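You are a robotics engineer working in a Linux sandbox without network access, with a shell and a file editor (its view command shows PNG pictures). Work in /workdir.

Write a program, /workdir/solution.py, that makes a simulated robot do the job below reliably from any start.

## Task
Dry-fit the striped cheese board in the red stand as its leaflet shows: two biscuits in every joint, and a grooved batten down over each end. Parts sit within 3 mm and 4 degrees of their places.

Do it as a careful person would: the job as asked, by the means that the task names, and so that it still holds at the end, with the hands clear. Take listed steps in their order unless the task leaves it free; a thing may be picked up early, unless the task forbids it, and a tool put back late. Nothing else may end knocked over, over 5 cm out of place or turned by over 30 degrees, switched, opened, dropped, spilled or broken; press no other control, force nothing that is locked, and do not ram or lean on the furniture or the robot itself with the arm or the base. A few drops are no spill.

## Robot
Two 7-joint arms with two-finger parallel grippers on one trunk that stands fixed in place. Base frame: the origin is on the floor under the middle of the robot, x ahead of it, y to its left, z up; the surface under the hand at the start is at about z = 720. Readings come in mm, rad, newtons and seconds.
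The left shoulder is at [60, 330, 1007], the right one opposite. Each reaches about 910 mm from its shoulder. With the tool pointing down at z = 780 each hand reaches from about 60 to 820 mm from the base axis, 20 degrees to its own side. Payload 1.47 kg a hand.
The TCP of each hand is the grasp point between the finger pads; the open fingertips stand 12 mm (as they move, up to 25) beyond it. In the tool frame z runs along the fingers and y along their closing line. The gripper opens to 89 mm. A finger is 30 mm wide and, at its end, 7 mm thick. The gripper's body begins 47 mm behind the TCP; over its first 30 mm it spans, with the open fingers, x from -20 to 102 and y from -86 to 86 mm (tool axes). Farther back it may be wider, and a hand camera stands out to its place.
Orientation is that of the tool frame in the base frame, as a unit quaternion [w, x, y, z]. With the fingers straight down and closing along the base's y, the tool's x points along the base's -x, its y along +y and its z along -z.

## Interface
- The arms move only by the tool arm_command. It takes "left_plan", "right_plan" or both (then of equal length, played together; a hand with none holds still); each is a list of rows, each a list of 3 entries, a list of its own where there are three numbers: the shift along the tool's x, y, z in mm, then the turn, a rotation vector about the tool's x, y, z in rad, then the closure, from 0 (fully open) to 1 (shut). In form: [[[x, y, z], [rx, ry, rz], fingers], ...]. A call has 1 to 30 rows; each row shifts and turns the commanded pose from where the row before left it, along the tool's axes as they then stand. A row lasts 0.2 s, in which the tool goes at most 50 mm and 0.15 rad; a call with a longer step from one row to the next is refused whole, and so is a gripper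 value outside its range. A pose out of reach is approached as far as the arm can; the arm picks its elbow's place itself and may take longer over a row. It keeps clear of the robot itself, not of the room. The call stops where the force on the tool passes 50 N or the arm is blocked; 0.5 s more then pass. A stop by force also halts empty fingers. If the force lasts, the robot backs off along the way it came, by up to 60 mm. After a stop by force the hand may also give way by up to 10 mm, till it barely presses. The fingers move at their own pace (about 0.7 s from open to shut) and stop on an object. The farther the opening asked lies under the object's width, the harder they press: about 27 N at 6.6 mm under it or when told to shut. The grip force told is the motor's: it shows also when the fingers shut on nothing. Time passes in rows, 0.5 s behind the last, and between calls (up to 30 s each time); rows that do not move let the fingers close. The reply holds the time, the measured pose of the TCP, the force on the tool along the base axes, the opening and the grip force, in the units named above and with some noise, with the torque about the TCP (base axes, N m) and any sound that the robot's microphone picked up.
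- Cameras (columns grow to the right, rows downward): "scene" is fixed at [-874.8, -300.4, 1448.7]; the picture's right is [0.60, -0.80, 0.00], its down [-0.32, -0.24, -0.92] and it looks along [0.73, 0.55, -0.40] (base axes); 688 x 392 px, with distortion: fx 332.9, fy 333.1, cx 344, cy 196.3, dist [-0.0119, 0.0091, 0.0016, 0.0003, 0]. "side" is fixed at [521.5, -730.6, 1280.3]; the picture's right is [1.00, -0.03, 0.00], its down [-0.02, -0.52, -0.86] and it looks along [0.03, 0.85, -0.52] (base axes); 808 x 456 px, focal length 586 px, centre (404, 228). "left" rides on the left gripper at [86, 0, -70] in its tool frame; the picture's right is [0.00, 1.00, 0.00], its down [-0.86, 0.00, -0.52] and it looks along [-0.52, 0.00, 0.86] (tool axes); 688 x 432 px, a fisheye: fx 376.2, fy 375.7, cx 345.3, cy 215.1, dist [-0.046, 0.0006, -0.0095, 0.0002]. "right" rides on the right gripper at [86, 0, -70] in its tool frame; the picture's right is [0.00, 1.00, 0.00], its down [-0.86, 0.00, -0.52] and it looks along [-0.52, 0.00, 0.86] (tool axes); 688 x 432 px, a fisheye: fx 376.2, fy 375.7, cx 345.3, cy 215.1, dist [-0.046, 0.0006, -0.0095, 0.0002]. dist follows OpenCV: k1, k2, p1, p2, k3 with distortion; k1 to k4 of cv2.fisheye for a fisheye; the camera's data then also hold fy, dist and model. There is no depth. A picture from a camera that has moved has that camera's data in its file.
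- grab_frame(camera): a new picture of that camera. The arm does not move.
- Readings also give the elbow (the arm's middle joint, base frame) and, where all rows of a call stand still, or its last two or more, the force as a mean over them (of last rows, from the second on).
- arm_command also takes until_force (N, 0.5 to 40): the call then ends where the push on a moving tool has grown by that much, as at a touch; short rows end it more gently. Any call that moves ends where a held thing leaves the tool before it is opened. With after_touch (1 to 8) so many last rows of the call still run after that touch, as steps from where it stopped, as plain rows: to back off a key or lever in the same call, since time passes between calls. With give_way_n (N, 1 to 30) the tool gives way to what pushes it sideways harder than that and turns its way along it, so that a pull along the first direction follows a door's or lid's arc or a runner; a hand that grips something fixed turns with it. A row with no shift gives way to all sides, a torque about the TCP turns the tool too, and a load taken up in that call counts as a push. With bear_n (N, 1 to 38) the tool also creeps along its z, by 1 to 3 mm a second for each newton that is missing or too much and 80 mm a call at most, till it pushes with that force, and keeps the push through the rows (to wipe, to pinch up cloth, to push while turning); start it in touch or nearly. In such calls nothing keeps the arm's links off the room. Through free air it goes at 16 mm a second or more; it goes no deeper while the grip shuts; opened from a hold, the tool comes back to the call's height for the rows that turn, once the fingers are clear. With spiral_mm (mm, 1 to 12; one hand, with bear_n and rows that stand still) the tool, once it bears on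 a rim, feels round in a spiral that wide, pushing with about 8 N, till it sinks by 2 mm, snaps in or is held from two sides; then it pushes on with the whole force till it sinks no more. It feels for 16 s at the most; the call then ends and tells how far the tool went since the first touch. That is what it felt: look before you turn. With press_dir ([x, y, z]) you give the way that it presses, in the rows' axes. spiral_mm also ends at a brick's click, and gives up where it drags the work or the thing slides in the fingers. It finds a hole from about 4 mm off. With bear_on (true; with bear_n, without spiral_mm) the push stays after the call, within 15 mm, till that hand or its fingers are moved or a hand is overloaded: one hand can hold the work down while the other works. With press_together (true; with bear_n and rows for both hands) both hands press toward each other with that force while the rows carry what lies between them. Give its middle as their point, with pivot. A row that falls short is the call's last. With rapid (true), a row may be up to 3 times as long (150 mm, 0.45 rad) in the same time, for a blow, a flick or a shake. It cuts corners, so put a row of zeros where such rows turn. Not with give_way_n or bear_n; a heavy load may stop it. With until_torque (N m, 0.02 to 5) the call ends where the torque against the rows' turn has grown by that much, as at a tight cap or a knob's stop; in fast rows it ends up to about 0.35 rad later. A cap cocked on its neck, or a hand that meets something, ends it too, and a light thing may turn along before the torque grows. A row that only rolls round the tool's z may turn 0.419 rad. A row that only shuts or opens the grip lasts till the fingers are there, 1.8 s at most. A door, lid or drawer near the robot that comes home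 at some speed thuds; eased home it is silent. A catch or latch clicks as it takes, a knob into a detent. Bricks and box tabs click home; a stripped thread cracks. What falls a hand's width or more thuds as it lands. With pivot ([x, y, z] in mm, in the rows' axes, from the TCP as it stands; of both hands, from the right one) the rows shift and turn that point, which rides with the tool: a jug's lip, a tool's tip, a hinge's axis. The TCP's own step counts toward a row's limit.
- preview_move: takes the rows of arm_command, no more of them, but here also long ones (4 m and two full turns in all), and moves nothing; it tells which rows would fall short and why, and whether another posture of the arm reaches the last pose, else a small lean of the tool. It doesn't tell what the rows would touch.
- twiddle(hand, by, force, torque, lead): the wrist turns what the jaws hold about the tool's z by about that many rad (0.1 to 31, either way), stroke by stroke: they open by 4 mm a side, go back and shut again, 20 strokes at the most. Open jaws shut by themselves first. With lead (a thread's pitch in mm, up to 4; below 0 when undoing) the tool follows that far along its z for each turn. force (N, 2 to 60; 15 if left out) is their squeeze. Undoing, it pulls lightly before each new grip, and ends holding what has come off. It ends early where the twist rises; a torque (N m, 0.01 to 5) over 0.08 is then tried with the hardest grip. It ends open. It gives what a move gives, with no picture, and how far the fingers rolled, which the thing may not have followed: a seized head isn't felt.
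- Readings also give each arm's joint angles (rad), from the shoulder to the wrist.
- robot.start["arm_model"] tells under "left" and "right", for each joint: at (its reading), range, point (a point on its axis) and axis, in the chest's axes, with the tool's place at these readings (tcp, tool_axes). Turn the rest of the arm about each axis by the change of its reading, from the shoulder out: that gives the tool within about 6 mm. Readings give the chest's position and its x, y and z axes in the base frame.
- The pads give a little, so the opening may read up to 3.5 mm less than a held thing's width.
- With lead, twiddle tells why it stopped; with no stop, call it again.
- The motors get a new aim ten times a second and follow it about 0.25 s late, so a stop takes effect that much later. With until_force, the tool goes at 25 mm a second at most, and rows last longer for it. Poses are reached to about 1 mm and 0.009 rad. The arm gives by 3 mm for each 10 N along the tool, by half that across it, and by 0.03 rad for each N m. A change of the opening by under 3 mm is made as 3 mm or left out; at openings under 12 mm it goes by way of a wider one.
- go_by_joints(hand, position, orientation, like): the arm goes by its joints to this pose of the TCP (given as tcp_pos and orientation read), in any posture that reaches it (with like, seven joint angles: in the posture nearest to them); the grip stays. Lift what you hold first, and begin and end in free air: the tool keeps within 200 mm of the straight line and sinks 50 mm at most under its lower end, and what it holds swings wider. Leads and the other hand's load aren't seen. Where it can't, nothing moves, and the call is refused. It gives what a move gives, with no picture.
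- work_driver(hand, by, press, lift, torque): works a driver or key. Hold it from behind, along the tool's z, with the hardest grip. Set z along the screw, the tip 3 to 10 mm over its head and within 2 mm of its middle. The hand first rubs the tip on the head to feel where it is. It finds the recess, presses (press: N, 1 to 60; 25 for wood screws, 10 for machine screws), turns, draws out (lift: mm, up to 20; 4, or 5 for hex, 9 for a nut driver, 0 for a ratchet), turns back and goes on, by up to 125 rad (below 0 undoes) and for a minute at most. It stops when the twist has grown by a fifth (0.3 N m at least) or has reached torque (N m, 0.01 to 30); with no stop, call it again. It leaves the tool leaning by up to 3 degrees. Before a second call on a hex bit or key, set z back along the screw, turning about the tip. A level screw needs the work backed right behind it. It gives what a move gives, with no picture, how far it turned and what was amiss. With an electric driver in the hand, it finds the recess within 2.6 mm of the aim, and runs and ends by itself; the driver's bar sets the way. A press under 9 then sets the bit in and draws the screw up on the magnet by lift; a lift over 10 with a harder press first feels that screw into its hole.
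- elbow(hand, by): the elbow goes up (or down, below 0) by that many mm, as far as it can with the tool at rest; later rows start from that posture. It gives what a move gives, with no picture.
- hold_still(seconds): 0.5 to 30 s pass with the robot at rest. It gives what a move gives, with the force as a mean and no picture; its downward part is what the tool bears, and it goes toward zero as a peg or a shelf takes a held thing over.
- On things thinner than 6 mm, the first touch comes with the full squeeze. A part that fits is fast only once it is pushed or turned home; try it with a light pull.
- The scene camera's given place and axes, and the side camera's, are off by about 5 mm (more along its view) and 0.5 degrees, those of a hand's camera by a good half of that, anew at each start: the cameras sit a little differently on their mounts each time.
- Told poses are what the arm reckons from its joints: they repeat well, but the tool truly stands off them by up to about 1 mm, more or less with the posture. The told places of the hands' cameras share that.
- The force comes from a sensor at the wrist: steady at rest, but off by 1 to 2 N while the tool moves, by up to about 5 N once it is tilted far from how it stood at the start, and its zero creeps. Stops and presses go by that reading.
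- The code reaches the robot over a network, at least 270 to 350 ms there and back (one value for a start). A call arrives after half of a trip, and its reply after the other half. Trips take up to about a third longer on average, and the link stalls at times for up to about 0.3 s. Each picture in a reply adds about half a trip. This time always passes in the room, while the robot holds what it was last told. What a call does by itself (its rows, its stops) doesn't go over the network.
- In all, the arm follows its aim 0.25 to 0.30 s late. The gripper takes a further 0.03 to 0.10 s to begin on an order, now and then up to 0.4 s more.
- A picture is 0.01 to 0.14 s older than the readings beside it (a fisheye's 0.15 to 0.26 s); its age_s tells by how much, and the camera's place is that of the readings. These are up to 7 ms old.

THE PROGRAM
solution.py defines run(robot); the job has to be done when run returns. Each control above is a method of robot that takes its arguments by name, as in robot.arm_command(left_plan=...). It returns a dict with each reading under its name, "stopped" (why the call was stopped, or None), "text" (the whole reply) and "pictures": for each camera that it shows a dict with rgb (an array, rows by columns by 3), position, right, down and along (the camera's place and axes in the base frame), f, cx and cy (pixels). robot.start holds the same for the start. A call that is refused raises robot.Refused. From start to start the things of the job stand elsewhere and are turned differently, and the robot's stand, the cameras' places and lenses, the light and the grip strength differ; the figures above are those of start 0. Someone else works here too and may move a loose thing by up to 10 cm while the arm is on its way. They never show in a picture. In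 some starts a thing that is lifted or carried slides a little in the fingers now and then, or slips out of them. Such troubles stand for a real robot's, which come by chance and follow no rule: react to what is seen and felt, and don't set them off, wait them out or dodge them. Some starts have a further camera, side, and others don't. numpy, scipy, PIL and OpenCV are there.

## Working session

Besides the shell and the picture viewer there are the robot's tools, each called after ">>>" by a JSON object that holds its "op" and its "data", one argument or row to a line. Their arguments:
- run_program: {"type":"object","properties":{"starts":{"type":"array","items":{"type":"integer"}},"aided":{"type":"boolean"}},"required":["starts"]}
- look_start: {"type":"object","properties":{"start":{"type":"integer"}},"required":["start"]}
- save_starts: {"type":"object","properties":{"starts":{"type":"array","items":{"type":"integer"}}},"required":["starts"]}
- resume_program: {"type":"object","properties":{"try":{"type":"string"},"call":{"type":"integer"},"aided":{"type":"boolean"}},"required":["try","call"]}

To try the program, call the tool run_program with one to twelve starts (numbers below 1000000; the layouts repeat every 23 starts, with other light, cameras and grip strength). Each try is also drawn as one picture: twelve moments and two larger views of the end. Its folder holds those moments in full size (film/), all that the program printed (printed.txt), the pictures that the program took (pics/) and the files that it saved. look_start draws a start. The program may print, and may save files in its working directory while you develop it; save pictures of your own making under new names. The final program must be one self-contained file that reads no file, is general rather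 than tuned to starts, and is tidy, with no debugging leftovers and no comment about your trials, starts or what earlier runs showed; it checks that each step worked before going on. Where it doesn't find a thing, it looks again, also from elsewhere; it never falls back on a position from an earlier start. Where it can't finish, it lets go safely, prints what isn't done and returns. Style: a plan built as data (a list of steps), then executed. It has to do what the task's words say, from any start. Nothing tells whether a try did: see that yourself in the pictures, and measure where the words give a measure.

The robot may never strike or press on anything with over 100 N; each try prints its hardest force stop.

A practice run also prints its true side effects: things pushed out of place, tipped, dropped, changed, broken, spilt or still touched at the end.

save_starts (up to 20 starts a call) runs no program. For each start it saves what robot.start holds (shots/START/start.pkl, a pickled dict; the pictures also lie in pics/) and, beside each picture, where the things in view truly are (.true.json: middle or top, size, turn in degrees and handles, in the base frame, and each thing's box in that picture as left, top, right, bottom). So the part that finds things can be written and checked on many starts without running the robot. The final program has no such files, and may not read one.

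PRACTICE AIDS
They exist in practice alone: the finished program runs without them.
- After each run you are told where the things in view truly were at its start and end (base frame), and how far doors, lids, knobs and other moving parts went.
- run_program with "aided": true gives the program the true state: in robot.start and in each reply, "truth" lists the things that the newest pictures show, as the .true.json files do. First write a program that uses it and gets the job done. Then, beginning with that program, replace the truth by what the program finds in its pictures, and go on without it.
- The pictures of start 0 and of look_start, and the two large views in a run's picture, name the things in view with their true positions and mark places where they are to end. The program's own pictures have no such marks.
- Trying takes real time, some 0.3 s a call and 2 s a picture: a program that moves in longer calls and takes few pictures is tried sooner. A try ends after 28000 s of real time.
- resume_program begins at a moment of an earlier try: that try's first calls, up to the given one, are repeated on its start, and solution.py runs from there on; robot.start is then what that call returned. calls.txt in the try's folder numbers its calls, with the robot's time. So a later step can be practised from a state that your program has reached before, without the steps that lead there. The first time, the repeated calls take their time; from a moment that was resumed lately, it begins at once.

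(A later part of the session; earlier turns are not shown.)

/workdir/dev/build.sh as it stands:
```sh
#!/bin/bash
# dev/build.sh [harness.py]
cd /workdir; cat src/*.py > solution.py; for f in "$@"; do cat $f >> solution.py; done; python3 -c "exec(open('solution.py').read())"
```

```bash
cd /workdir; cat /tmp/a.txt /tmp/b.txt | grep -c "dry-fitted"; cat /tmp/a.txt /tmp/b.txt | grep -v "dry-fitted\|^[0-9]" | head; dev/build.sh; cp -r src dev/src_v14; cp solution.py /tmp/clean_v14.py; md5sum solution.py; tail -5 solution.py; grep -c harness solution.py; diff /tmp/clean_v13.py solution.py | head -170
```

```text
23
8964dda7f5e7f7d7c3a5dfedd135dcdf  solution.py
                with contextlib.suppress(*troubles):
                    last_action()
            print("Not done: " + "; ".join(name for name, _ in plan[done:]))
            return
    print("The board is dry-fitted.")
0
269a270,278
> def stand_feet():
>     """The edge pieces at the foot of the stand's ends, in sight even from nearly straight above."""
>     pieces, across = [], np.array([0, STAND[1] / 2 - 1.0, 0])
>     for end in (-1, 1):
>         middle = STAND * [end / 2, 0, -0.5]
>         pieces += cut_edge(middle - across, middle + across, 8, [end, 0, 0.12], -UP)
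>     return pieces
> 
> 
282a292
> STAND_RIM = STAND_SHAPE.only(lambda x, y, z: z > STAND[2] / 2 - 1).marked(stand_feet())
442a453,458
> def sharpest_top(view, shape, place, fits):
>     """The fit whose top shows best. Another edge may pass for a stave's end, but not for the ends of its slots."""
>     marks = SLOTTED_STAVE if shape is STAVE_SHAPE else shape
>     return max(fits, key=lambda fit: edge_strength([view], marks, fit[0], place.p[2] + shape.half[2] - 6.0))
> 
> 
446,447c462,478
<     marks = SLOTTED_STAVE if shape is STAVE_SHAPE else shape
<     return max(fits, key=lambda fit: edge_strength([view], marks, fit[0], place.p[2] + shape.half[2] - 6.0))
---
>     return sharpest_top(view, shape, place, fits)
> 
> 
> def locate_top_stave(view, expected):
>     """Locates the board's topmost stave, which may be partly hidden. A joint below may outshine its top."""
>     fits = [best_fit(locate_top([view], STAVE_SHAPE, expected, (along, across, 5.0), twist, whole=False)
>                      for across, twist in ((1.5, 0.012), (5.0, 0.025))) for along in (14.0, 3.0)]
>     return sharpest_top(view, STAVE_SHAPE, expected, fits)
> 
> 
> def locate_in_slot(view, place):
>     """Locates a biscuit in its slot. A fit well off the slot's middle counts only if it shows clearly better."""
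>     slack, leeway, floor = [4, 0.6, 0, 0, 0, 0], [3, 0.4, 0.7, 0.02, 0.02, 0.004], place.p[2] - 1.0
>     middle, *others = (locate([view], BISCUIT_SHAPE, place * Pose([along, 0, 0]), slack, leeway, floor)
>                        for along in (0, -8, 8, -16, 16))
>     return max(middle, *others,
>                key=lambda fit: edge_strength([view], BISCUIT_SHAPE, fit[0], floor) * (1.15 if fit is middle else 1.0))
465d495
<     # An edge in the background may pass for the stave's end, but not for the ends of its slots.
505c535
<     return FINGER_REACH - 14.0 * (opening / FULL_OPENING) ** 2.2
---
>     return FINGER_REACH - 14.0 * abs(opening / FULL_OPENING) ** 2.2
965,966c995,998
<         """1 where there is such wood all over a part's outline and none round it."""
<         cover, told, _ = self.cover(faces_of(shape), pose.p[None], pose.R[None])
---
>         """1 where there is such wood all over a part's outline and none round it. Of that outline, the pictures have
>         to show at least half as much as a single free view would."""
>         faces = faces_of(shape)
>         cover, told, _ = self.cover(faces, pose.p[None], pose.R[None])
968c1000,1001
<         return (cover / (told + 50.0) - (wide_cover - cover) / (wide_told - told + 50.0)).item() / 2
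---
>         inside = cover / np.maximum(told + 50.0, np.linalg.norm(faces[1], axis=1).sum() / 8)
>         return (inside - (wide_cover - cover) / (wide_told - told + 50.0)).item() / 2
1312c1345
<                 self.play([goal.shifted(away * 10.0), goal, goal, goal])
---
>                 self.play([goal.shifted(away), goal, goal, goal])
1716a1750
> TOO_HIGH = 3.0  # as a picture from above tells it, which plays heights down
2163c2197
<         pose, share = locate_top([view], STAND_SHAPE, self.stand, (7.0, 4.0, 0.0), 0.015, whole=False)
---
>         pose, share = locate_resting([view], STAND_RIM, self.stand, (7.0, 4.0, 0.0), 0.015, BENCH_Z - 5.0, whole=False)
2173,2174c2207
<         pose, share = best_fit(locate_top([view], STAVE_SHAPE, expected, (14.0, across, 5.0), twist, whole=False)
<                                for across, twist in ((1.5, 0.012), (5.0, 0.025)))  # a joint may outshine the top
---
>         pose, share = locate_top_stave(view, expected)
2203c2236
<         hand.settle(eased(hand, Part(goal.kind, goal.pose.raised(start))), UP)
---
>         hand.settle(eased(hand, Part(goal.kind, goal.pose.raised(start))), UP * 10.0)
2239,2244c2272,2273
<         if kind is OVAL_BISCUIT:
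<             leeway = [3, 0.4, 0.7, 0.02, 0.02, 0.004]
<             pose, share = locate([view], kind.shape, place, [4, 0.6, 0, 0, 0, 0], leeway, place.p[2] - 1.0)
<         else:
<             pose, share = locate_in_stand(view, kind.shape, place)
<         return (squared(pose, place.p[2]), place) if share > (0.4 if kind is OVAL_BISCUIT else 0.6) else None
---
>         pose, share = locate_in_slot(view, place) if kind is OVAL_BISCUIT else locate_in_stand(view, kind.shape, place)
>         return (squared(pose, pose.p[2]), place) if share > (0.4 if kind is OVAL_BISCUIT else 0.6) else None
2258,2259c2287,2289
<                     if abs(offset[0]) < (TOLERANCE[kind.shape] if tries_left else 3.0):
<                         self.fitted[step] = Part(kind, Pose(step.part.pose.p + offset, turn(twist) @ step.part.pose.R))
---
>                     if abs(offset[0]) < (TOLERANCE[kind.shape] if tries_left else 3.0) and offset[2] < TOO_HIGH:
>                         pose = Pose(step.part.pose.p + offset * [1, 1, 0], turn(twist) @ step.part.pose.R)
>                         self.fitted[step] = Part(kind, pose)
2261c2291,2295
<                     looks.append((Part(kind, seen), offset[0]))
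---
>                     looks.append((Part(kind, squared(seen, place.p[2])), offset))
>             if looks and all(offset[2] > TOO_HIGH for _, offset in looks):
>                 self.take_again(step, Part(kind, place.raised(POCKET[2])))
>                 del self.put_in[step]
>                 raise Mishap(f"the {kind.name} stands too high")
2267,2271c2301,2304
<     def set_right(self, step, part, offset):
<         """Takes hold of a part in the board again and moves it back along the board by most of its offset."""
<         hold = Hold(self.put_in[step].grip, part, self.put_in[step].tilt, 0.0, 0.0)
<         hand = hold.grip.hand
<         hand.travel(hold.tool(hold.grip.depth + HOVER), self.obstacles(step))
---
>     def take_again(self, step, part):
>         """Grips a part in the board as it was held when it went in."""
>         hold = replace(self.put_in[step], part=part)
>         hold.grip.hand.travel(hold.tool(hold.grip.depth + HOVER), self.obstacles(step))
2273,2276c2306,2316
<         hand.play([hand.aim.raised(4.0)])
<         goal = Part(part.kind, part.pose.shifted(-0.75 * offset * self.stand.R[:, 0]))
<         self.lower(hand, goal, 4.0, -6.0, part.kind.push)
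<         self.let_go(hand, hold.grip.depth)
---
>         return hold.grip
> 
>     def set_right(self, step, part, offset):
>         """Moves a part back along the board by most of its offset, without lifting it out of its joint."""
>         grip = self.take_again(step, part)
>         hand = grip.hand
>         goal = hand.tool.shifted(-0.75 * offset[0] * self.stand.R[:, 0])
>         hand.play([hand.aim.raised(5.0)])
>         hand.settle(goal.raised(2.0), UP * 5.0)
>         hand.feel(goal.raised(-6.0), part.kind.push, 2.0)
>         self.let_go(hand, grip.depth)
```

>>> {"op": "run_program", "data": {
  "starts": [131,132,133,157,135,136,137,138,139,140,141,142]
}}

```text
start 131: the program ran to its end; ended at 665 s after 344 calls; force stops 0; side effects: none; picture: runs/046_start131/film.png
truly, at the start (base frame, mm): tongued walnut stave middle [652.0, 370.0, 737.0], turned 2.0 degrees; tongued maple stave middle [795.0, 466.0, 737.0], turned 10.0 degrees; tongued cherry stave middle [663.0, 219.0, 737.0], turned -117.0 degrees; tongued maple stave middle [558.0, 215.0, 737.0], turned -101.0 degrees; tongued walnut stave middle [685.0, 407.0, 737.0], turned 0.0 degrees; oval beech biscuit middle [549.0, -96.0, 737.0], turned -90.0 degrees; oval beech biscuit middle [593.0, -96.0, 737.0], turned -90.0 degrees; oval beech biscuit middle [637.0, -96.0, 737.0], turned -90.0 degrees; oval beech biscuit middle [681.0, -96.0, 737.0], turned -90.0 degrees; oval beech biscuit middle [549.0, -184.0, 737.0], turned -90.0 degrees; oval beech biscuit middle [593.0, -184.0, 737.0], turned -90.0 degrees; oval beech biscuit middle [637.0, -184.0, 737.0], turned -90.0 degrees; oval beech biscuit middle [681.0, -184.0, 737.0], turned -90.0 degrees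; grooved oak batten middle [730.0, -210.0, 811.0], turned -90.0 degrees; grooved oak batten middle [800.0, -210.0, 811.0], turned -90.0 degrees; brown mailer left inner wall middle [625.0, -504.0, 721.0], turned to 0.0 degrees (shut 90.0, open 0.0)
truly, at the end (base frame, mm): tongued walnut stave middle [725.0, 101.0, 745.0], turned -90.0 degrees; tongued maple stave middle [725.0, 101.0, 779.0], turned -90.0 degrees; tongued cherry stave middle [725.0, 101.0, 813.0], turned 90.0 degrees; tongued maple stave middle [725.0, 100.0, 847.0], turned -90.0 degrees; tongued walnut stave middle [725.0, 100.0, 881.0], turned -90.0 degrees; oval beech biscuit middle [725.0, 53.0, 864.0], turned -90.0 degrees; oval beech biscuit middle [725.0, 53.0, 829.0], turned -90.0 degrees; oval beech biscuit middle [725.0, 53.0, 795.0], turned -90.0 degrees; oval beech biscuit middle [725.0, 53.0, 761.0], turned -90.0 degrees; oval beech biscuit middle [725.0, 148.0, 863.0], turned -90.0 degrees; oval beech biscuit middle [725.0, 149.0, 829.0], turned -90.0 degrees; oval beech biscuit middle [725.0, 149.0, 795.0], turned -90.0 degrees; oval beech biscuit middle [725.0, 149.0, 761.0], turned -90.0 degrees; grooved oak batten middle [725.0, -3.0, 813.0], turned -90.0 degrees; grooved oak batten middle [725.0, 204.0, 813.0], turned 90.0 degrees; brown mailer left inner wall middle [625.0, -504.0, 721.0], turned to 0.0 degrees (shut 90.0, open 0.0)
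truly, parts that move: brown mailer left inner wall turns from 90 (shut) to 0 (open) degrees: 0 at the start, 0 to 0 on the way, 0 at the end
fit stave 1, the slotted walnut stave: the slotted walnut stave is not where it was seen
The board is dry-fitted.

start 132: the program ran to its end; ended at 687 s after 336 calls; force stops 0; side effects: none; picture: runs/046_start132/film.png
truly, at the start (base frame, mm): 
truly, at the end (base frame, mm): tongued walnut stave middle [725.0, 49.0, 745.0], turned -90.0 degrees; tongued maple stave middle [725.0, 49.0, 847.0], turned -90.0 degrees; tongued cherry stave middle [726.0, 49.0, 813.0], turned -90.0 degrees; tongued maple stave middle [726.0, 49.0, 779.0], turned -90.0 degrees; tongued walnut stave middle [726.0, 48.0, 881.0], turned -90.0 degrees; oval beech biscuit middle [726.0, 96.0, 863.0], turned -90.0 degrees; oval beech biscuit middle [725.0, 1.0, 829.0], turned -90.0 degrees; oval beech biscuit middle [726.0, 1.0, 795.0], turned -90.0 degrees; oval beech biscuit middle [725.0, 1.0, 761.0], turned -90.0 degrees; oval beech biscuit middle [725.0, 1.0, 863.0], turned -90.0 degrees; oval beech biscuit middle [726.0, 96.0, 829.0], turned -90.0 degrees; oval beech biscuit middle [725.0, 96.0, 795.0], turned -90.0 degrees; oval beech biscuit middle [725.0, 97.0, 761.0], turned 90.0 degrees; grooved oak batten middle [725.0, -55.0, 813.0], turned -90.0 degrees; grooved oak batten middle [725.0, 152.0, 813.0], turned 90.0 degrees; brown mailer left inner wall middle [625.0, -554.0, 721.0], turned to 0.0 degrees (shut 90.0, open 0.0)
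truly, parts that move: brown mailer left inner wall turns from 90 (shut) to 0 (open) degrees: 0 at the start, 0 to 0 on the way, 0 at the end
fit stave 3, the cherry stave: the cherry stave is not where it was seen
The board is dry-fitted.

start 133: the program ran to its end; ended at 644 s after 317 calls; force stops 0; side effects: none; picture: runs/046_start133/film.png
truly, at the start (base frame, mm): 
truly, at the end (base frame, mm): tongued walnut stave middle [725.0, 0.0, 745.0], turned -90.0 degrees; tongued maple stave middle [725.0, 0.0, 779.0], turned -90.0 degrees; tongued cherry stave middle [725.0, 0.0, 813.0], turned -90.0 degrees; tongued maple stave middle [724.0, 0.0, 847.0], turned 90.0 degrees; tongued walnut stave middle [725.0, 0.0, 881.0], turned -90.0 degrees; grooved oak batten middle [725.0, -103.0, 813.0], turned -90.0 degrees; grooved oak batten middle [725.0, 103.0, 813.0], turned 89.0 degrees; brown mailer left inner wall middle [625.0, -604.0, 721.0], turned to 0.0 degrees (shut 90.0, open 0.0); brown mailer left wall top middle [625.0, -630.0, 721.0], turned to -0.0 degrees (shut 90.0, open 0.0); brown mailer left outer wall middle [625.0, -657.0, 721.0], turned to -0.0 degrees (shut 90.0, open 0.0); brown mailer left front ear middle [551.0, -663.0, 721.0], turned to -0.0 degrees (shut 90.0, open 0.0); brown mailer left back ear middle [699.0, -663.0, 721.0], turned to 0.0 degrees (shut 90.0, open 0.0); brown mailer left lid wing middle [776.0, -676.0, 721.0], turned to 0.0 degrees (shut 90.0, open 0.0); brown mailer front wall middle [550.0, -770.0, 721.0], turned to 0.0 degrees (shut 90.0, open 0.0); brown mailer middle [625.0, -770.0, 721.0], turned -90.0 degrees; mailer leaflet middle [982.0, -460.0, 853.0], turned -90.0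 degrees
truly, parts that move: brown mailer left inner wall turns from 90 (shut) to 0 (open) degrees: 0 at the start, 0 to 0 on the way, 0 at the end; brown mailer left wall top turns from 90 (shut) to 0 (open) degrees: -0 at the start, -0 to -0 on the way, -0 at the end; brown mailer left outer wall turns from 90 (shut) to 0 (open) degrees: -0 at the start, -0 to -0 on the way, -0 at the end; brown mailer left front ear turns from 90 (shut) to 0 (open) degrees: -0 at the start, -0 to -0 on the way, -0 at the end; brown mailer left back ear turns from 90 (shut) to 0 (open) degrees: 0 at the start, 0 to 0 on the way, 0 at the end; brown mailer left lid wing turns from 90 (shut) to 0 (open) degrees: 0 at the start, 0 to 0 on the way, 0 at the end; brown mailer front wall turns from 90 (shut) to 0 (open) degrees: 0 at the start, 0 to 0 on the way, 0 at the end
The board is dry-fitted.

start 157: the program ran to its end; ended at 1162 s after 571 calls; force stops 0; side effects: none; picture: runs/046_start157/film.png
truly, at the start (base frame, mm): 
truly, at the end (base frame, mm): tongued walnut stave middle [775.0, 1.0, 745.0], turned -90.0 degrees; tongued maple stave middle [776.0, 1.0, 847.0], turned -90.0 degrees; tongued cherry stave middle [775.0, 1.0, 813.0], turned 90.0 degrees; tongued maple stave middle [775.0, 1.0, 779.0], turned 90.0 degrees; tongued walnut stave middle [775.0, 1.0, 881.0], turned -90.0 degrees; grooved oak batten middle [775.0, -102.0, 813.0], turned -91.0 degrees; grooved oak batten middle [775.0, 104.0, 813.0], turned 90.0 degrees; brown mailer left inner wall middle [675.0, -604.0, 721.0], turned to 0.0 degrees (shut 90.0, open 0.0); brown mailer left wall top middle [675.0, -630.0, 721.0], turned to -0.0 degrees (shut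 90.0, open 0.0); brown mailer left front ear middle [601.0, -663.0, 721.0], turned to -0.0 degrees (shut 90.0, open 0.0); brown mailer left outer wall middle [675.0, -657.0, 721.0], turned to -0.0 degrees (shut 90.0, open 0.0); brown mailer left back ear middle [749.0, -663.0, 721.0], turned to 0.0 degrees (shut 90.0, open 0.0); brown mailer front wall middle [600.0, -770.0, 721.0], turned to 0.0 degrees (shut 90.0, open 0.0); brown mailer left lid wing middle [826.0, -676.0, 721.0], turned to 0.0 degrees (shut 90.0, open 0.0); brown mailer middle [675.0, -770.0, 721.0], turned -90.0 degrees
truly, parts that move: brown mailer left inner wall turns from 90 (shut) to 0 (open) degrees: 0 at the start, 0 to 0 on the way, 0 at the end; brown mailer left wall top turns from 90 (shut) to 0 (open) degrees: -0 at the start, -0 to -0 on the way, -0 at the end; brown mailer left front ear turns from 90 (shut) to 0 (open) degrees: -0 at the start, -0 to -0 on the way, -0 at the end; brown mailer left outer wall turns from 90 (shut) to 0 (open) degrees: -0 at the start, -0 to -0 on the way, -0 at the end; brown mailer left back ear turns from 90 (shut) to 0 (open) degrees: 0 at the start, 0 to 0 on the way, 0 at the end; brown mailer front wall turns from 90 (shut) to 0 (open) degrees: 0 at the start, 0 to 0 on the way, 0 at the end; brown mailer left lid wing turns from 90 (shut) to 0 (open) degrees: 0 at the start, 0 to 0 on the way, 0 at the end
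fit right biscuit of joint 1: the right hand has no clear way
fit left biscuit of joint 3: the biscuit has left the left hand
fit left biscuit of joint 3: the right hand did not get the biscuit (opening 0.0)
fit left biscuit of joint 3: the right hand did not get the biscuit (opening 0.0)
fit right batten: the batten is not where it was seen
The board is dry-fitted.

start 135: the program ran to its end; ended at 667 s after 329 calls; force stops 0; side effects: none; picture: runs/046_start135/film.png
truly, at the start (base frame, mm): 
truly, at the end (base frame, mm): tongued walnut stave middle [725.0, 51.0, 745.0], turned 90.0 degrees; tongued maple stave middle [725.0, 51.0, 779.0], turned 90.0 degrees; tongued cherry stave middle [725.0, 51.0, 813.0], turned -90.0 degrees; tongued maple stave middle [725.0, 51.0, 847.0], turned -90.0 degrees; tongued walnut stave middle [725.0, 51.0, 881.0], turned -90.0 degrees; grooved oak batten middle [725.0, -52.0, 813.0], turned -90.0 degrees; grooved oak batten middle [725.0, 154.0, 813.0], turned 89.0 degrees; brown mailer left inner wall middle [625.0, -554.0, 721.0], turned to 0.0 degrees (shut 90.0, open 0.0); brown mailer left wall top middle [625.0, -580.0, 721.0], turned to -0.0 degrees (shut 90.0, open 0.0); brown mailer left outer wall middle [625.0, -607.0, 721.0], turned to -0.0 degrees (shut 90.0, open 0.0); brown mailer left front ear middle [551.0, -613.0, 721.0], turned to -0.0 degrees (shut 90.0, open 0.0); brown mailer left back ear middle [699.0, -613.0, 721.0], turned to 0.0 degrees (shut 90.0, open 0.0); brown mailer left lid wing middle [776.0, -626.0, 721.0], turned to 0.0 degrees (shut 90.0, open 0.0); brown mailer front wall middle [550.0, -720.0, 721.0], turned to 0.0 degrees (shut 90.0, open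 0.0); brown mailer middle [625.0, -720.0, 721.0], turned -90.0 degrees; brown mailer back wall middle [701.0, -720.0, 721.0], turned to -0.0 degrees (shut 90.0, open 0.0)
truly, parts that move: brown mailer front wall turns from 90 (shut) to 0 (open) degrees: 0 at the start, 0 to 0 on the way, 0 at the end; brown mailer left inner wall turns from 90 (shut) to 0 (open) degrees: 0 at the start, 0 to 0 on the way, 0 at the end; brown mailer left wall top turns from 90 (shut) to 0 (open) degrees: -0 at the start, -0 to -0 on the way, -0 at the end; brown mailer left outer wall turns from 90 (shut) to 0 (open) degrees: -0 at the start, -0 to -0 on the way, -0 at the end; brown mailer left front ear turns from 90 (shut) to 0 (open) degrees: -0 at the start, -0 to -0 on the way, -0 at the end; brown mailer left back ear turns from 90 (shut) to 0 (open) degrees: 0 at the start, 0 to 0 on the way, 0 at the end; brown mailer left lid wing turns from 90 (shut) to 0 (open) degrees: 0 at the start, 0 to 0 on the way, 0 at the end; brown mailer back wall turns from 90 (shut) to 0 (open) degrees: -0 at the start, -0 to -0 on the way, -0 at the end
The board is dry-fitted.

start 136: the program ran to its end; ended at 654 s after 324 calls; force stops 0; side effects: none; picture: runs/046_start136/film.png
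truly, at the start (base frame, mm): tongued walnut stave middle [599.0, 275.0, 737.0], turned -30.0 degrees; tongued maple stave middle [736.0, 398.0, 737.0], turned -4.0 degrees; tongued cherry stave middle [814.0, 10.0, 737.0], turned 62.0 degrees; tongued maple stave middle [600.0, 104.0, 737.0], turned -130.0 degrees; tongued walnut stave middle [685.0, 357.0, 737.0], turned 0.0 degrees; oval beech biscuit middle [549.0, -146.0, 737.0], turned -90.0 degrees; oval beech biscuit middle [593.0, -146.0, 737.0], turned -90.0 degrees; oval beech biscuit middle [637.0, -146.0, 737.0], turned -90.0 degrees; oval beech biscuit middle [681.0, -146.0, 737.0], turned -90.0 degrees; oval beech biscuit middle [549.0, -234.0, 737.0], turned -90.0 degrees; oval beech biscuit middle [593.0, -234.0, 737.0], turned -90.0 degrees; oval beech biscuit middle [637.0, -234.0, 737.0], turned -90.0 degrees; oval beech biscuit middle [681.0, -234.0, 737.0], turned -90.0 degrees; grooved oak batten middle [730.0, -260.0, 811.0], turned -90.0 degrees; grooved oak batten middle [800.0, -260.0, 811.0], turned -90.0 degrees; brown mailer left inner wall middle [625.0, -554.0, 721.0], turned to 0.0 degrees (shut 90.0, open 0.0)
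truly, at the end (base frame, mm): tongued walnut stave middle [725.0, 51.0, 745.0], turned -90.0 degrees; tongued maple stave middle [725.0, 51.0, 779.0], turned -90.0 degrees; tongued cherry stave middle [725.0, 51.0, 813.0], turned 90.0 degrees; tongued maple stave middle [725.0, 51.0, 847.0], turned -90.0 degrees; tongued walnut stave middle [725.0, 51.0, 881.0], turned -90.0 degrees; oval beech biscuit middle [725.0, 3.0, 863.0], turned -90.0 degrees; oval beech biscuit middle [725.0, 2.0, 830.0], turned -90.0 degrees; oval beech biscuit middle [725.0, 3.0, 795.0], turned -90.0 degrees; oval beech biscuit middle [725.0, 3.0, 761.0], turned -90.0 degrees; oval beech biscuit middle [725.0, 99.0, 863.0], turned -90.0 degrees; grooved oak batten middle [725.0, -52.0, 813.0], turned -90.0 degrees; grooved oak batten middle [725.0, 154.0, 813.0], turned 90.0 degrees; brown mailer left inner wall middle [625.0, -554.0, 721.0], turned to 0.0 degrees (shut 90.0, open 0.0); brown mailer left wall top middle [625.0, -580.0, 721.0], turned to -0.0 degrees (shut 90.0, open 0.0); brown mailer left outer wall middle [625.0, -607.0, 721.0], turned to -0.0 degrees (shut 90.0, open 0.0); brown mailer left front ear middle [551.0, -613.0, 721.0], turned to -0.0 degrees (shut 90.0, open 0.0)
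truly, parts that move: brown mailer left inner wall turns from 90 (shut) to 0 (open) degrees: 0 at the start, 0 to 0 on the way, 0 at the end; brown mailer left wall top turns from 90 (shut) to 0 (open) degrees: -0 at the start, -0 to -0 on the way, -0 at the end; brown mailer left front ear turns from 90 (shut) to 0 (open) degrees: -0 at the start, -0 to -0 on the way, -0 at the end; brown mailer left outer wall turns from 90 (shut) to 0 (open) degrees: -0 at the start, -0 to -0 on the way, -0 at the end; brown mailer left back ear turns from 90 (shut) to 0 (open) degrees: 0 at the start, 0 to 0 on the way, 0 at the end
The board is dry-fitted.

start 137: the program ran to its end; ended at 603 s after 304 calls; force stops 0; side effects: none; picture: runs/046_start137/film.png
truly, at the start (base frame, mm): tongued walnut stave middle [698.0, 172.0, 737.0], turned -1.0 degrees; tongued maple stave middle [754.0, 305.0, 737.0], turned 5.0 degrees; tongued cherry stave middle [803.0, -142.0, 737.0], turned 103.0 degrees; tongued maple stave middle [646.0, 118.0, 737.0], turned -172.0 degrees; tongued walnut stave middle [603.0, 231.0, 737.0], turned -14.0 degrees; oval beech biscuit middle [549.0, -246.0, 737.0], turned -90.0 degrees; oval beech biscuit middle [593.0, -246.0, 737.0], turned -90.0 degrees; oval beech biscuit middle [637.0, -246.0, 737.0], turned -90.0 degrees; oval beech biscuit middle [681.0, -246.0, 737.0], turned -90.0 degrees; oval beech biscuit middle [549.0, -334.0, 737.0], turned -90.0 degrees; oval beech biscuit middle [593.0, -334.0, 737.0], turned -90.0 degrees; oval beech biscuit middle [637.0, -334.0, 737.0], turned -90.0 degrees; oval beech biscuit middle [681.0, -334.0, 737.0], turned -90.0 degrees; grooved oak batten middle [730.0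, -360.0, 811.0], turned -90.0 degrees; grooved oak batten middle [800.0, -360.0, 811.0], turned -90.0 degrees
truly, at the end (base frame, mm): tongued walnut stave middle [725.0, -50.0, 745.0], turned -90.0 degrees; tongued maple stave middle [725.0, -50.0, 779.0], turned -90.0 degrees; tongued cherry stave middle [725.0, -49.0, 813.0], turned 90.0 degrees; tongued maple stave middle [725.0, -50.0, 847.0], turned -90.0 degrees; tongued walnut stave middle [725.0, -50.0, 881.0], turned -90.0 degrees; grooved oak batten middle [725.0, -153.0, 813.0], turned -90.0 degrees; grooved oak batten middle [725.0, 54.0, 813.0], turned 90.0 degrees; brown mailer left inner wall middle [625.0, -654.0, 721.0], turned to 0.0 degrees (shut 90.0, open 0.0); brown mailer left wall top middle [625.0, -680.0, 721.0], turned to -0.0 degrees (shut 90.0, open 0.0); brown mailer left outer wall middle [625.0, -707.0, 721.0], turned to -0.0 degrees (shut 90.0, open 0.0); brown mailer left front ear middle [551.0, -713.0, 721.0], turned to -0.0 degrees (shut 90.0, open 0.0); brown mailer left back ear middle [699.0, -713.0, 721.0], turned to 0.0 degrees (shut 90.0, open 0.0)
truly, parts that move: brown mailer left inner wall turns from 90 (shut) to 0 (open) degrees: 0 at the start, 0 to 0 on the way, 0 at the end; brown mailer left wall top turns from 90 (shut) to 0 (open) degrees: -0 at the start, -0 to -0 on the way, -0 at the end; brown mailer left outer wall turns from 90 (shut) to 0 (open) degrees: -0 at the start, -0 to -0 on the way, -0 at the end; brown mailer left front ear turns from 90 (shut) to 0 (open) degrees: -0 at the start, -0 to -0 on the way, -0 at the end; brown mailer left back ear turns from 90 (shut) to 0 (open) degrees: 0 at the start, 0 to 0 on the way, 0 at the end
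The board is dry-fitted.

start 138: the program ran to its end; ended at 997 s after 478 calls; force stops 0; side effects: none; picture: runs/046_start138/film.png
truly, at the start (base frame, mm): 
truly, at the end (base frame, mm): tongued walnut stave middle [725.0, 50.0, 745.0], turned -90.0 degrees; tongued maple stave middle [725.0, 49.0, 847.0], turned 90.0 degrees; tongued cherry stave middle [725.0, 49.0, 813.0], turned -90.0 degrees; tongued maple stave middle [725.0, 50.0, 779.0], turned -90.0 degrees; tongued walnut stave middle [725.0, 49.0, 881.0], turned -90.0 degrees; oval beech biscuit middle [725.0, 2.0, 863.0], turned -90.0 degrees; oval beech biscuit middle [725.0, 97.0, 863.0], turned -90.0 degrees; oval beech biscuit middle [725.0, 98.0, 829.0], turned -90.0 degrees; oval beech biscuit middle [725.0, 99.0, 795.0], turned -90.0 degrees; grooved oak batten middle [725.0, -54.0, 813.0], turned -90.0 degrees; grooved oak batten middle [725.0, 153.0, 813.0], turned 89.0 degrees; brown mailer left inner wall middle [625.0, -554.0, 721.0], turned to 0.0 degrees (shut 90.0, open 0.0); brown mailer left wall top middle [625.0, -580.0, 721.0], turned to -0.0 degrees (shut 90.0, open 0.0); brown mailer left front ear middle [551.0, -613.0, 721.0], turned to -0.0 degrees (shut 90.0, open 0.0); brown mailer left outer wall middle [625.0, -607.0, 721.0], turned to -0.0 degrees (shut 90.0, open 0.0); brown mailer left back ear middle [699.0, -613.0, 721.0], turned to 0.0 degrees (shut 90.0, open 0.0)
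truly, parts that move: brown mailer left inner wall turns from 90 (shut) to 0 (open) degrees: 0 at the start, 0 to 0 on the way, 0 at the end; brown mailer left wall top turns from 90 (shut) to 0 (open) degrees: -0 at the start, -0 to -0 on the way, -0 at the end; brown mailer left front ear turns from 90 (shut) to 0 (open) degrees: -0 at the start, -0 to -0 on the way, -0 at the end; brown mailer left outer wall turns from 90 (shut) to 0 (open) degrees: -0 at the start, -0 to -0 on the way, -0 at the end; brown mailer left back ear turns from 90 (shut) to 0 (open) degrees: 0 at the start, 0 to 0 on the way, 0 at the end
fit stave 2, the maple stave: the maple stave is not where it was seen
fit stave 5, the plain walnut stave: the plain walnut stave has left the left hand
fit left batten: the batten has left the left hand
fit left batten: the left hand did not arrive (out of reach)
The board is dry-fitted.

start 139: the program ran to its end; ended at 639 s after 327 calls; force stops 0; side effects: none; picture: runs/046_start139/film.png
truly, at the start (base frame, mm): tongued walnut stave middle [799.0, 2.0, 737.0], turned 96.0 degrees; tongued maple stave middle [618.0, 210.0, 737.0], turned 177.0 degrees; tongued cherry stave middle [594.0, -41.0, 737.0], turned -108.0 degrees; tongued maple stave middle [505.0, -53.0, 737.0], turned -95.0 degrees; tongued walnut stave middle [764.0, 288.0, 737.0], turned 12.0 degrees; oval beech biscuit middle [549.0, -246.0, 737.0], turned -90.0 degrees; oval beech biscuit middle [593.0, -246.0, 737.0], turned -90.0 degrees; oval beech biscuit middle [637.0, -246.0, 737.0], turned -90.0 degrees; oval beech biscuit middle [681.0, -246.0, 737.0], turned -90.0 degrees; oval beech biscuit middle [549.0, -334.0, 737.0], turned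 -90.0 degrees; oval beech biscuit middle [593.0, -334.0, 737.0], turned -90.0 degrees; oval beech biscuit middle [637.0, -334.0, 737.0], turned -90.0 degrees; oval beech biscuit middle [681.0, -334.0, 737.0], turned -90.0 degrees; grooved oak batten middle [730.0, -360.0, 811.0], turned -90.0 degrees; grooved oak batten middle [800.0, -360.0, 811.0], turned -90.0 degrees; brown mailer left inner wall middle [625.0, -654.0, 721.0], turned to 0.0 degrees (shut 90.0, open 0.0)
truly, at the end (base frame, mm): tongued walnut stave middle [725.0, -49.0, 745.0], turned 90.0 degrees; tongued maple stave middle [725.0, -49.0, 779.0], turned 90.0 degrees; tongued cherry stave middle [725.0, -49.0, 813.0], turned -90.0 degrees; tongued maple stave middle [725.0, -49.0, 847.0], turned -90.0 degrees; tongued walnut stave middle [725.0, -49.0, 881.0], turned -90.0 degrees; grooved oak batten middle [725.0, -152.0, 813.0], turned -89.0 degrees; grooved oak batten middle [725.0, 54.0, 813.0], turned 90.0 degrees; brown mailer left inner wall middle [625.0, -654.0, 721.0], turned to 0.0 degrees (shut 90.0, open 0.0); brown mailer left wall top middle [625.0, -680.0, 721.0], turned to -0.0 degrees (shut 90.0, open 0.0); brown mailer left outer wall middle [625.0, -707.0, 721.0], turned to -0.0 degrees (shut 90.0, open 0.0); brown mailer left front ear middle [551.0, -713.0, 721.0], turned to -0.0 degrees (shut 90.0, open 0.0); brown mailer left back ear middle [699.0, -713.0, 721.0], turned to 0.0 degrees (shut 90.0, open 0.0); brown mailer left lid wing middle [776.0, -726.0, 721.0], turned to 0.0 degrees (shut 90.0, open 0.0); mailer leaflet middle [982.0, -510.0, 853.0], turned -90.0 degrees
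truly, parts that move: brown mailer left inner wall turns from 90 (shut) to 0 (open) degrees: 0 at the start, 0 to 0 on the way, 0 at the end; brown mailer left wall top turns from 90 (shut) to 0 (open) degrees: -0 at the start, -0 to -0 on the way, -0 at the end; brown mailer left lid wing turns from 90 (shut) to 0 (open) degrees: 0 at the start, 0 to 0 on the way, 0 at the end; brown mailer left outer wall turns from 90 (shut) to 0 (open) degrees: -0 at the start, -0 to -0 on the way, -0 at the end; brown mailer left front ear turns from 90 (shut) to 0 (open) degrees: -0 at the start, -0 to -0 on the way, -0 at the end; brown mailer left back ear turns from 90 (shut) to 0 (open) degrees: 0 at the start, 0 to 0 on the way, 0 at the end
The board is dry-fitted.

start 140: the program ran to its end; ended at 608 s after 319 calls; force stops 0; side effects: none; picture: runs/046_start140/film.png
truly, at the start (base frame, mm): tongued walnut stave middle [573.0, 128.0, 737.0], turned -39.0 degrees; tongued maple stave middle [609.0, 459.0, 737.0], turned 2.0 degrees; tongued cherry stave middle [609.0, 309.0, 737.0], turned -176.0 degrees; tongued maple stave middle [811.0, 144.0, 737.0], turned -62.0 degrees; tongued walnut stave middle [698.0, 386.0, 737.0], turned 19.0 degrees; oval beech biscuit middle [549.0, -96.0, 737.0], turned -90.0 degrees; oval beech biscuit middle [593.0, -96.0, 737.0], turned -90.0 degrees; oval beech biscuit middle [637.0, -96.0, 737.0], turned -90.0 degrees; oval beech biscuit middle [681.0, -96.0, 737.0], turned -90.0 degrees; oval beech biscuit middle [549.0, -184.0, 737.0], turned -90.0 degrees; oval beech biscuit middle [593.0, -184.0, 737.0], turned -90.0 degrees; oval beech biscuit middle [637.0, -184.0, 737.0], turned -90.0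 degrees; oval beech biscuit middle [681.0, -184.0, 737.0], turned -90.0 degrees; grooved oak batten middle [730.0, -210.0, 811.0], turned -90.0 degrees; grooved oak batten middle [800.0, -210.0, 811.0], turned -90.0 degrees
truly, at the end (base frame, mm): tongued walnut stave middle [725.0, 100.0, 745.0], turned -90.0 degrees; tongued maple stave middle [725.0, 100.0, 847.0], turned -90.0 degrees; tongued cherry stave middle [726.0, 100.0, 813.0], turned 90.0 degrees; tongued maple stave middle [725.0, 100.0, 779.0], turned -90.0 degrees; tongued walnut stave middle [725.0, 99.0, 881.0], turned -90.0 degrees; grooved oak batten middle [725.0, -3.0, 813.0], turned -90.0 degrees; grooved oak batten middle [725.0, 203.0, 813.0], turned 90.0 degrees; brown mailer left inner wall middle [625.0, -504.0, 721.0], turned to 0.0 degrees (shut 90.0, open 0.0); brown mailer left wall top middle [625.0, -530.0, 721.0], turned to -0.0 degrees (shut 90.0, open 0.0); brown mailer left front ear middle [551.0, -563.0, 721.0], turned to -0.0 degrees (shut 90.0, open 0.0); brown mailer left outer wall middle [625.0, -557.0, 721.0], turned to -0.0 degrees (shut 90.0, open 0.0); brown mailer left back ear middle [699.0, -563.0, 721.0], turned to 0.0 degrees (shut 90.0, open 0.0); brown mailer front wall middle [550.0, -670.0, 721.0], turned to 0.0 degrees (shut 90.0, open 0.0); brown mailer middle [625.0, -670.0, 721.0], turned -90.0 degrees; brown mailer left lid wing middle [776.0, -576.0, 721.0], turned to 0.0 degrees (shut 90.0, open 0.0); brown mailer back wall middle [701.0, -670.0, 721.0], turned to -0.0 degrees (shut 90.0, open 0.0)
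truly, parts that move: brown mailer left inner wall turns from 90 (shut) to 0 (open) degrees: 0 at the start, 0 to 0 on the way, 0 at the end; brown mailer left outer wall turns from 90 (shut) to 0 (open) degrees: -0 at the start, -0 to -0 on the way, -0 at the end; brown mailer left wall top turns from 90 (shut) to 0 (open) degrees: -0 at the start, -0 to -0 on the way, -0 at the end; brown mailer left front ear turns from 90 (shut) to 0 (open) degrees: -0 at the start, -0 to -0 on the way, -0 at the end; brown mailer left back ear turns from 90 (shut) to 0 (open) degrees: 0 at the start, 0 to 0 on the way, 0 at the end; brown mailer front wall turns from 90 (shut) to 0 (open) degrees: 0 at the start, 0 to 0 on the way, 0 at the end; brown mailer left lid wing turns from 90 (shut) to 0 (open) degrees: 0 at the start, 0 to 0 on the way, 0 at the end; brown mailer back wall turns from 90 (shut) to 0 (open) degrees: -0 at the start, -0 to -0 on the way, -0 at the end
The board is dry-fitted.

start 141: the program ran to its end; ended at 654 s after 342 calls; force stops 0; side effects: none; picture: runs/046_start141/film.png
truly, at the start (base frame, mm): 
truly, at the end (base frame, mm): tongued walnut stave middle [725.0, -100.0, 745.0], turned -90.0 degrees; tongued maple stave middle [725.0, -101.0, 779.0], turned 90.0 degrees; tongued cherry stave middle [725.0, -101.0, 813.0], turned -90.0 degrees; tongued maple stave middle [725.0, -100.0, 847.0], turned 90.0 degrees; tongued walnut stave middle [725.0, -102.0, 881.0], turned -90.0 degrees; oval beech biscuit middle [725.0, -149.0, 863.0], turned -90.0 degrees; oval beech biscuit middle [725.0, -148.0, 830.0], turned -90.0 degrees; oval beech biscuit middle [725.0, -149.0, 795.0], turned -90.0 degrees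; oval beech biscuit middle [725.0, -53.0, 863.0], turned -90.0 degrees; oval beech biscuit middle [725.0, -53.0, 829.0], turned -90.0 degrees; oval beech biscuit middle [725.0, -53.0, 795.0], turned -90.0 degrees; oval beech biscuit middle [725.0, -52.0, 761.0], turned 90.0 degrees; grooved oak batten middle [725.0, -205.0, 813.0], turned -90.0 degrees; grooved oak batten middle [725.0, 3.0, 813.0], turned 90.0 degrees; brown mailer left inner wall middle [625.0, -704.0, 721.0], turned to 0.0 degrees (shut 90.0, open 0.0); brown mailer left wall top middle [625.0, -730.0, 721.0], turned to -0.0 degrees (shut 90.0, open 0.0)
truly, parts that move: brown mailer left inner wall turns from 90 (shut) to 0 (open) degrees: 0 at the start, 0 to 0 on the way, 0 at the end; brown mailer left wall top turns from 90 (shut) to 0 (open) degrees: -0 at the start, -0 to -0 on the way, -0 at the end
The board is dry-fitted.

start 142: the program ran to its end; ended at 834 s after 418 calls; force stops 0; side effects: none; picture: runs/046_start142/film.png
truly, at the start (base frame, mm): tongued walnut stave middle [576.0, 293.0, 737.0], turned 123.0 degrees; tongued maple stave middle [741.0, 461.0, 737.0], turned 11.0 degrees; tongued cherry stave middle [770.0, 293.0, 737.0], turned -24.0 degrees; tongued maple stave middle [572.0, 70.0, 737.0], turned -64.0 degrees; tongued walnut stave middle [685.0, 407.0, 737.0], turned 0.0 degrees; oval beech biscuit middle [549.0, -96.0, 737.0], turned -90.0 degrees; oval beech biscuit middle [593.0, -96.0, 737.0], turned -90.0 degrees; oval beech biscuit middle [637.0, -96.0, 737.0], turned -90.0 degrees; oval beech biscuit middle [681.0, -96.0, 737.0], turned -90.0 degrees; oval beech biscuit middle [549.0, -184.0, 737.0], turned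 -90.0 degrees; oval beech biscuit middle [593.0, -184.0, 737.0], turned -90.0 degrees; oval beech biscuit middle [637.0, -184.0, 737.0], turned -90.0 degrees; oval beech biscuit middle [681.0, -184.0, 737.0], turned -90.0 degrees; grooved oak batten middle [730.0, -210.0, 811.0], turned -90.0 degrees; grooved oak batten middle [800.0, -210.0, 811.0], turned -90.0 degrees; brown mailer left inner wall middle [625.0, -504.0, 721.0], turned to 0.0 degrees (shut 90.0, open 0.0)
truly, at the end (base frame, mm): tongued walnut stave middle [725.0, 101.0, 745.0], turned 90.0 degrees; tongued maple stave middle [725.0, 101.0, 779.0], turned -90.0 degrees; tongued cherry stave middle [724.0, 101.0, 813.0], turned -90.0 degrees; tongued maple stave middle [724.0, 101.0, 847.0], turned -90.0 degrees; tongued walnut stave middle [724.0, 100.0, 881.0], turned -90.0 degrees; grooved oak batten middle [725.0, -3.0, 813.0], turned -90.0 degrees; grooved oak batten middle [725.0, 204.0, 813.0], turned 90.0 degrees; brown mailer left inner wall middle [625.0, -504.0, 721.0], turned to 0.0 degrees (shut 90.0, open 0.0); brown mailer left wall top middle [625.0, -530.0, 721.0], turned to -0.0 degrees (shut 90.0, open 0.0); brown mailer left front ear middle [551.0, -563.0, 721.0], turned to -0.0 degrees (shut 90.0, open 0.0); brown mailer left outer wall middle [625.0, -557.0, 721.0], turned to -0.0 degrees (shut 90.0, open 0.0); brown mailer left back ear middle [699.0, -563.0, 721.0], turned to 0.0 degrees (shut 90.0, open 0.0); brown mailer front wall middle [550.0, -670.0, 721.0], turned to 0.0 degrees (shut 90.0, open 0.0); brown mailer middle [625.0, -670.0, 721.0], turned -90.0 degrees; brown mailer left lid wing middle [776.0, -576.0, 721.0], turned to 0.0 degrees (shut 90.0, open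 0.0); brown mailer back wall middle [701.0, -670.0, 721.0], turned to -0.0 degrees (shut 90.0, open 0.0)
truly, parts that move: brown mailer left inner wall turns from 90 (shut) to 0 (open) degrees: 0 at the start, 0 to 0 on the way, 0 at the end; brown mailer left wall top turns from 90 (shut) to 0 (open) degrees: -0 at the start, -0 to -0 on the way, -0 at the end; brown mailer left front ear turns from 90 (shut) to 0 (open) degrees: -0 at the start, -0 to -0 on the way, -0 at the end; brown mailer left outer wall turns from 90 (shut) to 0 (open) degrees: -0 at the start, -0 to -0 on the way, -0 at the end; brown mailer left back ear turns from 90 (shut) to 0 (open) degrees: 0 at the start, 0 to 0 on the way, 0 at the end; brown mailer front wall turns from 90 (shut) to 0 (open) degrees: 0 at the start, 0 to 0 on the way, 0 at the end; brown mailer left lid wing turns from 90 (shut) to 0 (open) degrees: 0 at the start, 0 to 0 on the way, 0 at the end; brown mailer back wall turns from 90 (shut) to 0 (open) degrees: -0 at the start, -0 to -0 on the way, -0 at the end
fit left biscuit of joint 3: the biscuit has left the left hand
The board is dry-fitted.
```

```bash
cd /workdir; python3 dev/joints.py 046 131 132 133 157 135 136; cp pics/m.png pics/m1.png; python3 dev/joints.py 046 137 138 139 140 141 142; cp pics/m.png pics/m2.png; md5sum solution.py runs/046_start138/solution.py
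```

```text
8964dda7f5e7f7d7c3a5dfedd135dcdf  solution.py
8964dda7f5e7f7d7c3a5dfedd135dcdf  runs/046_start138/solution.py
```

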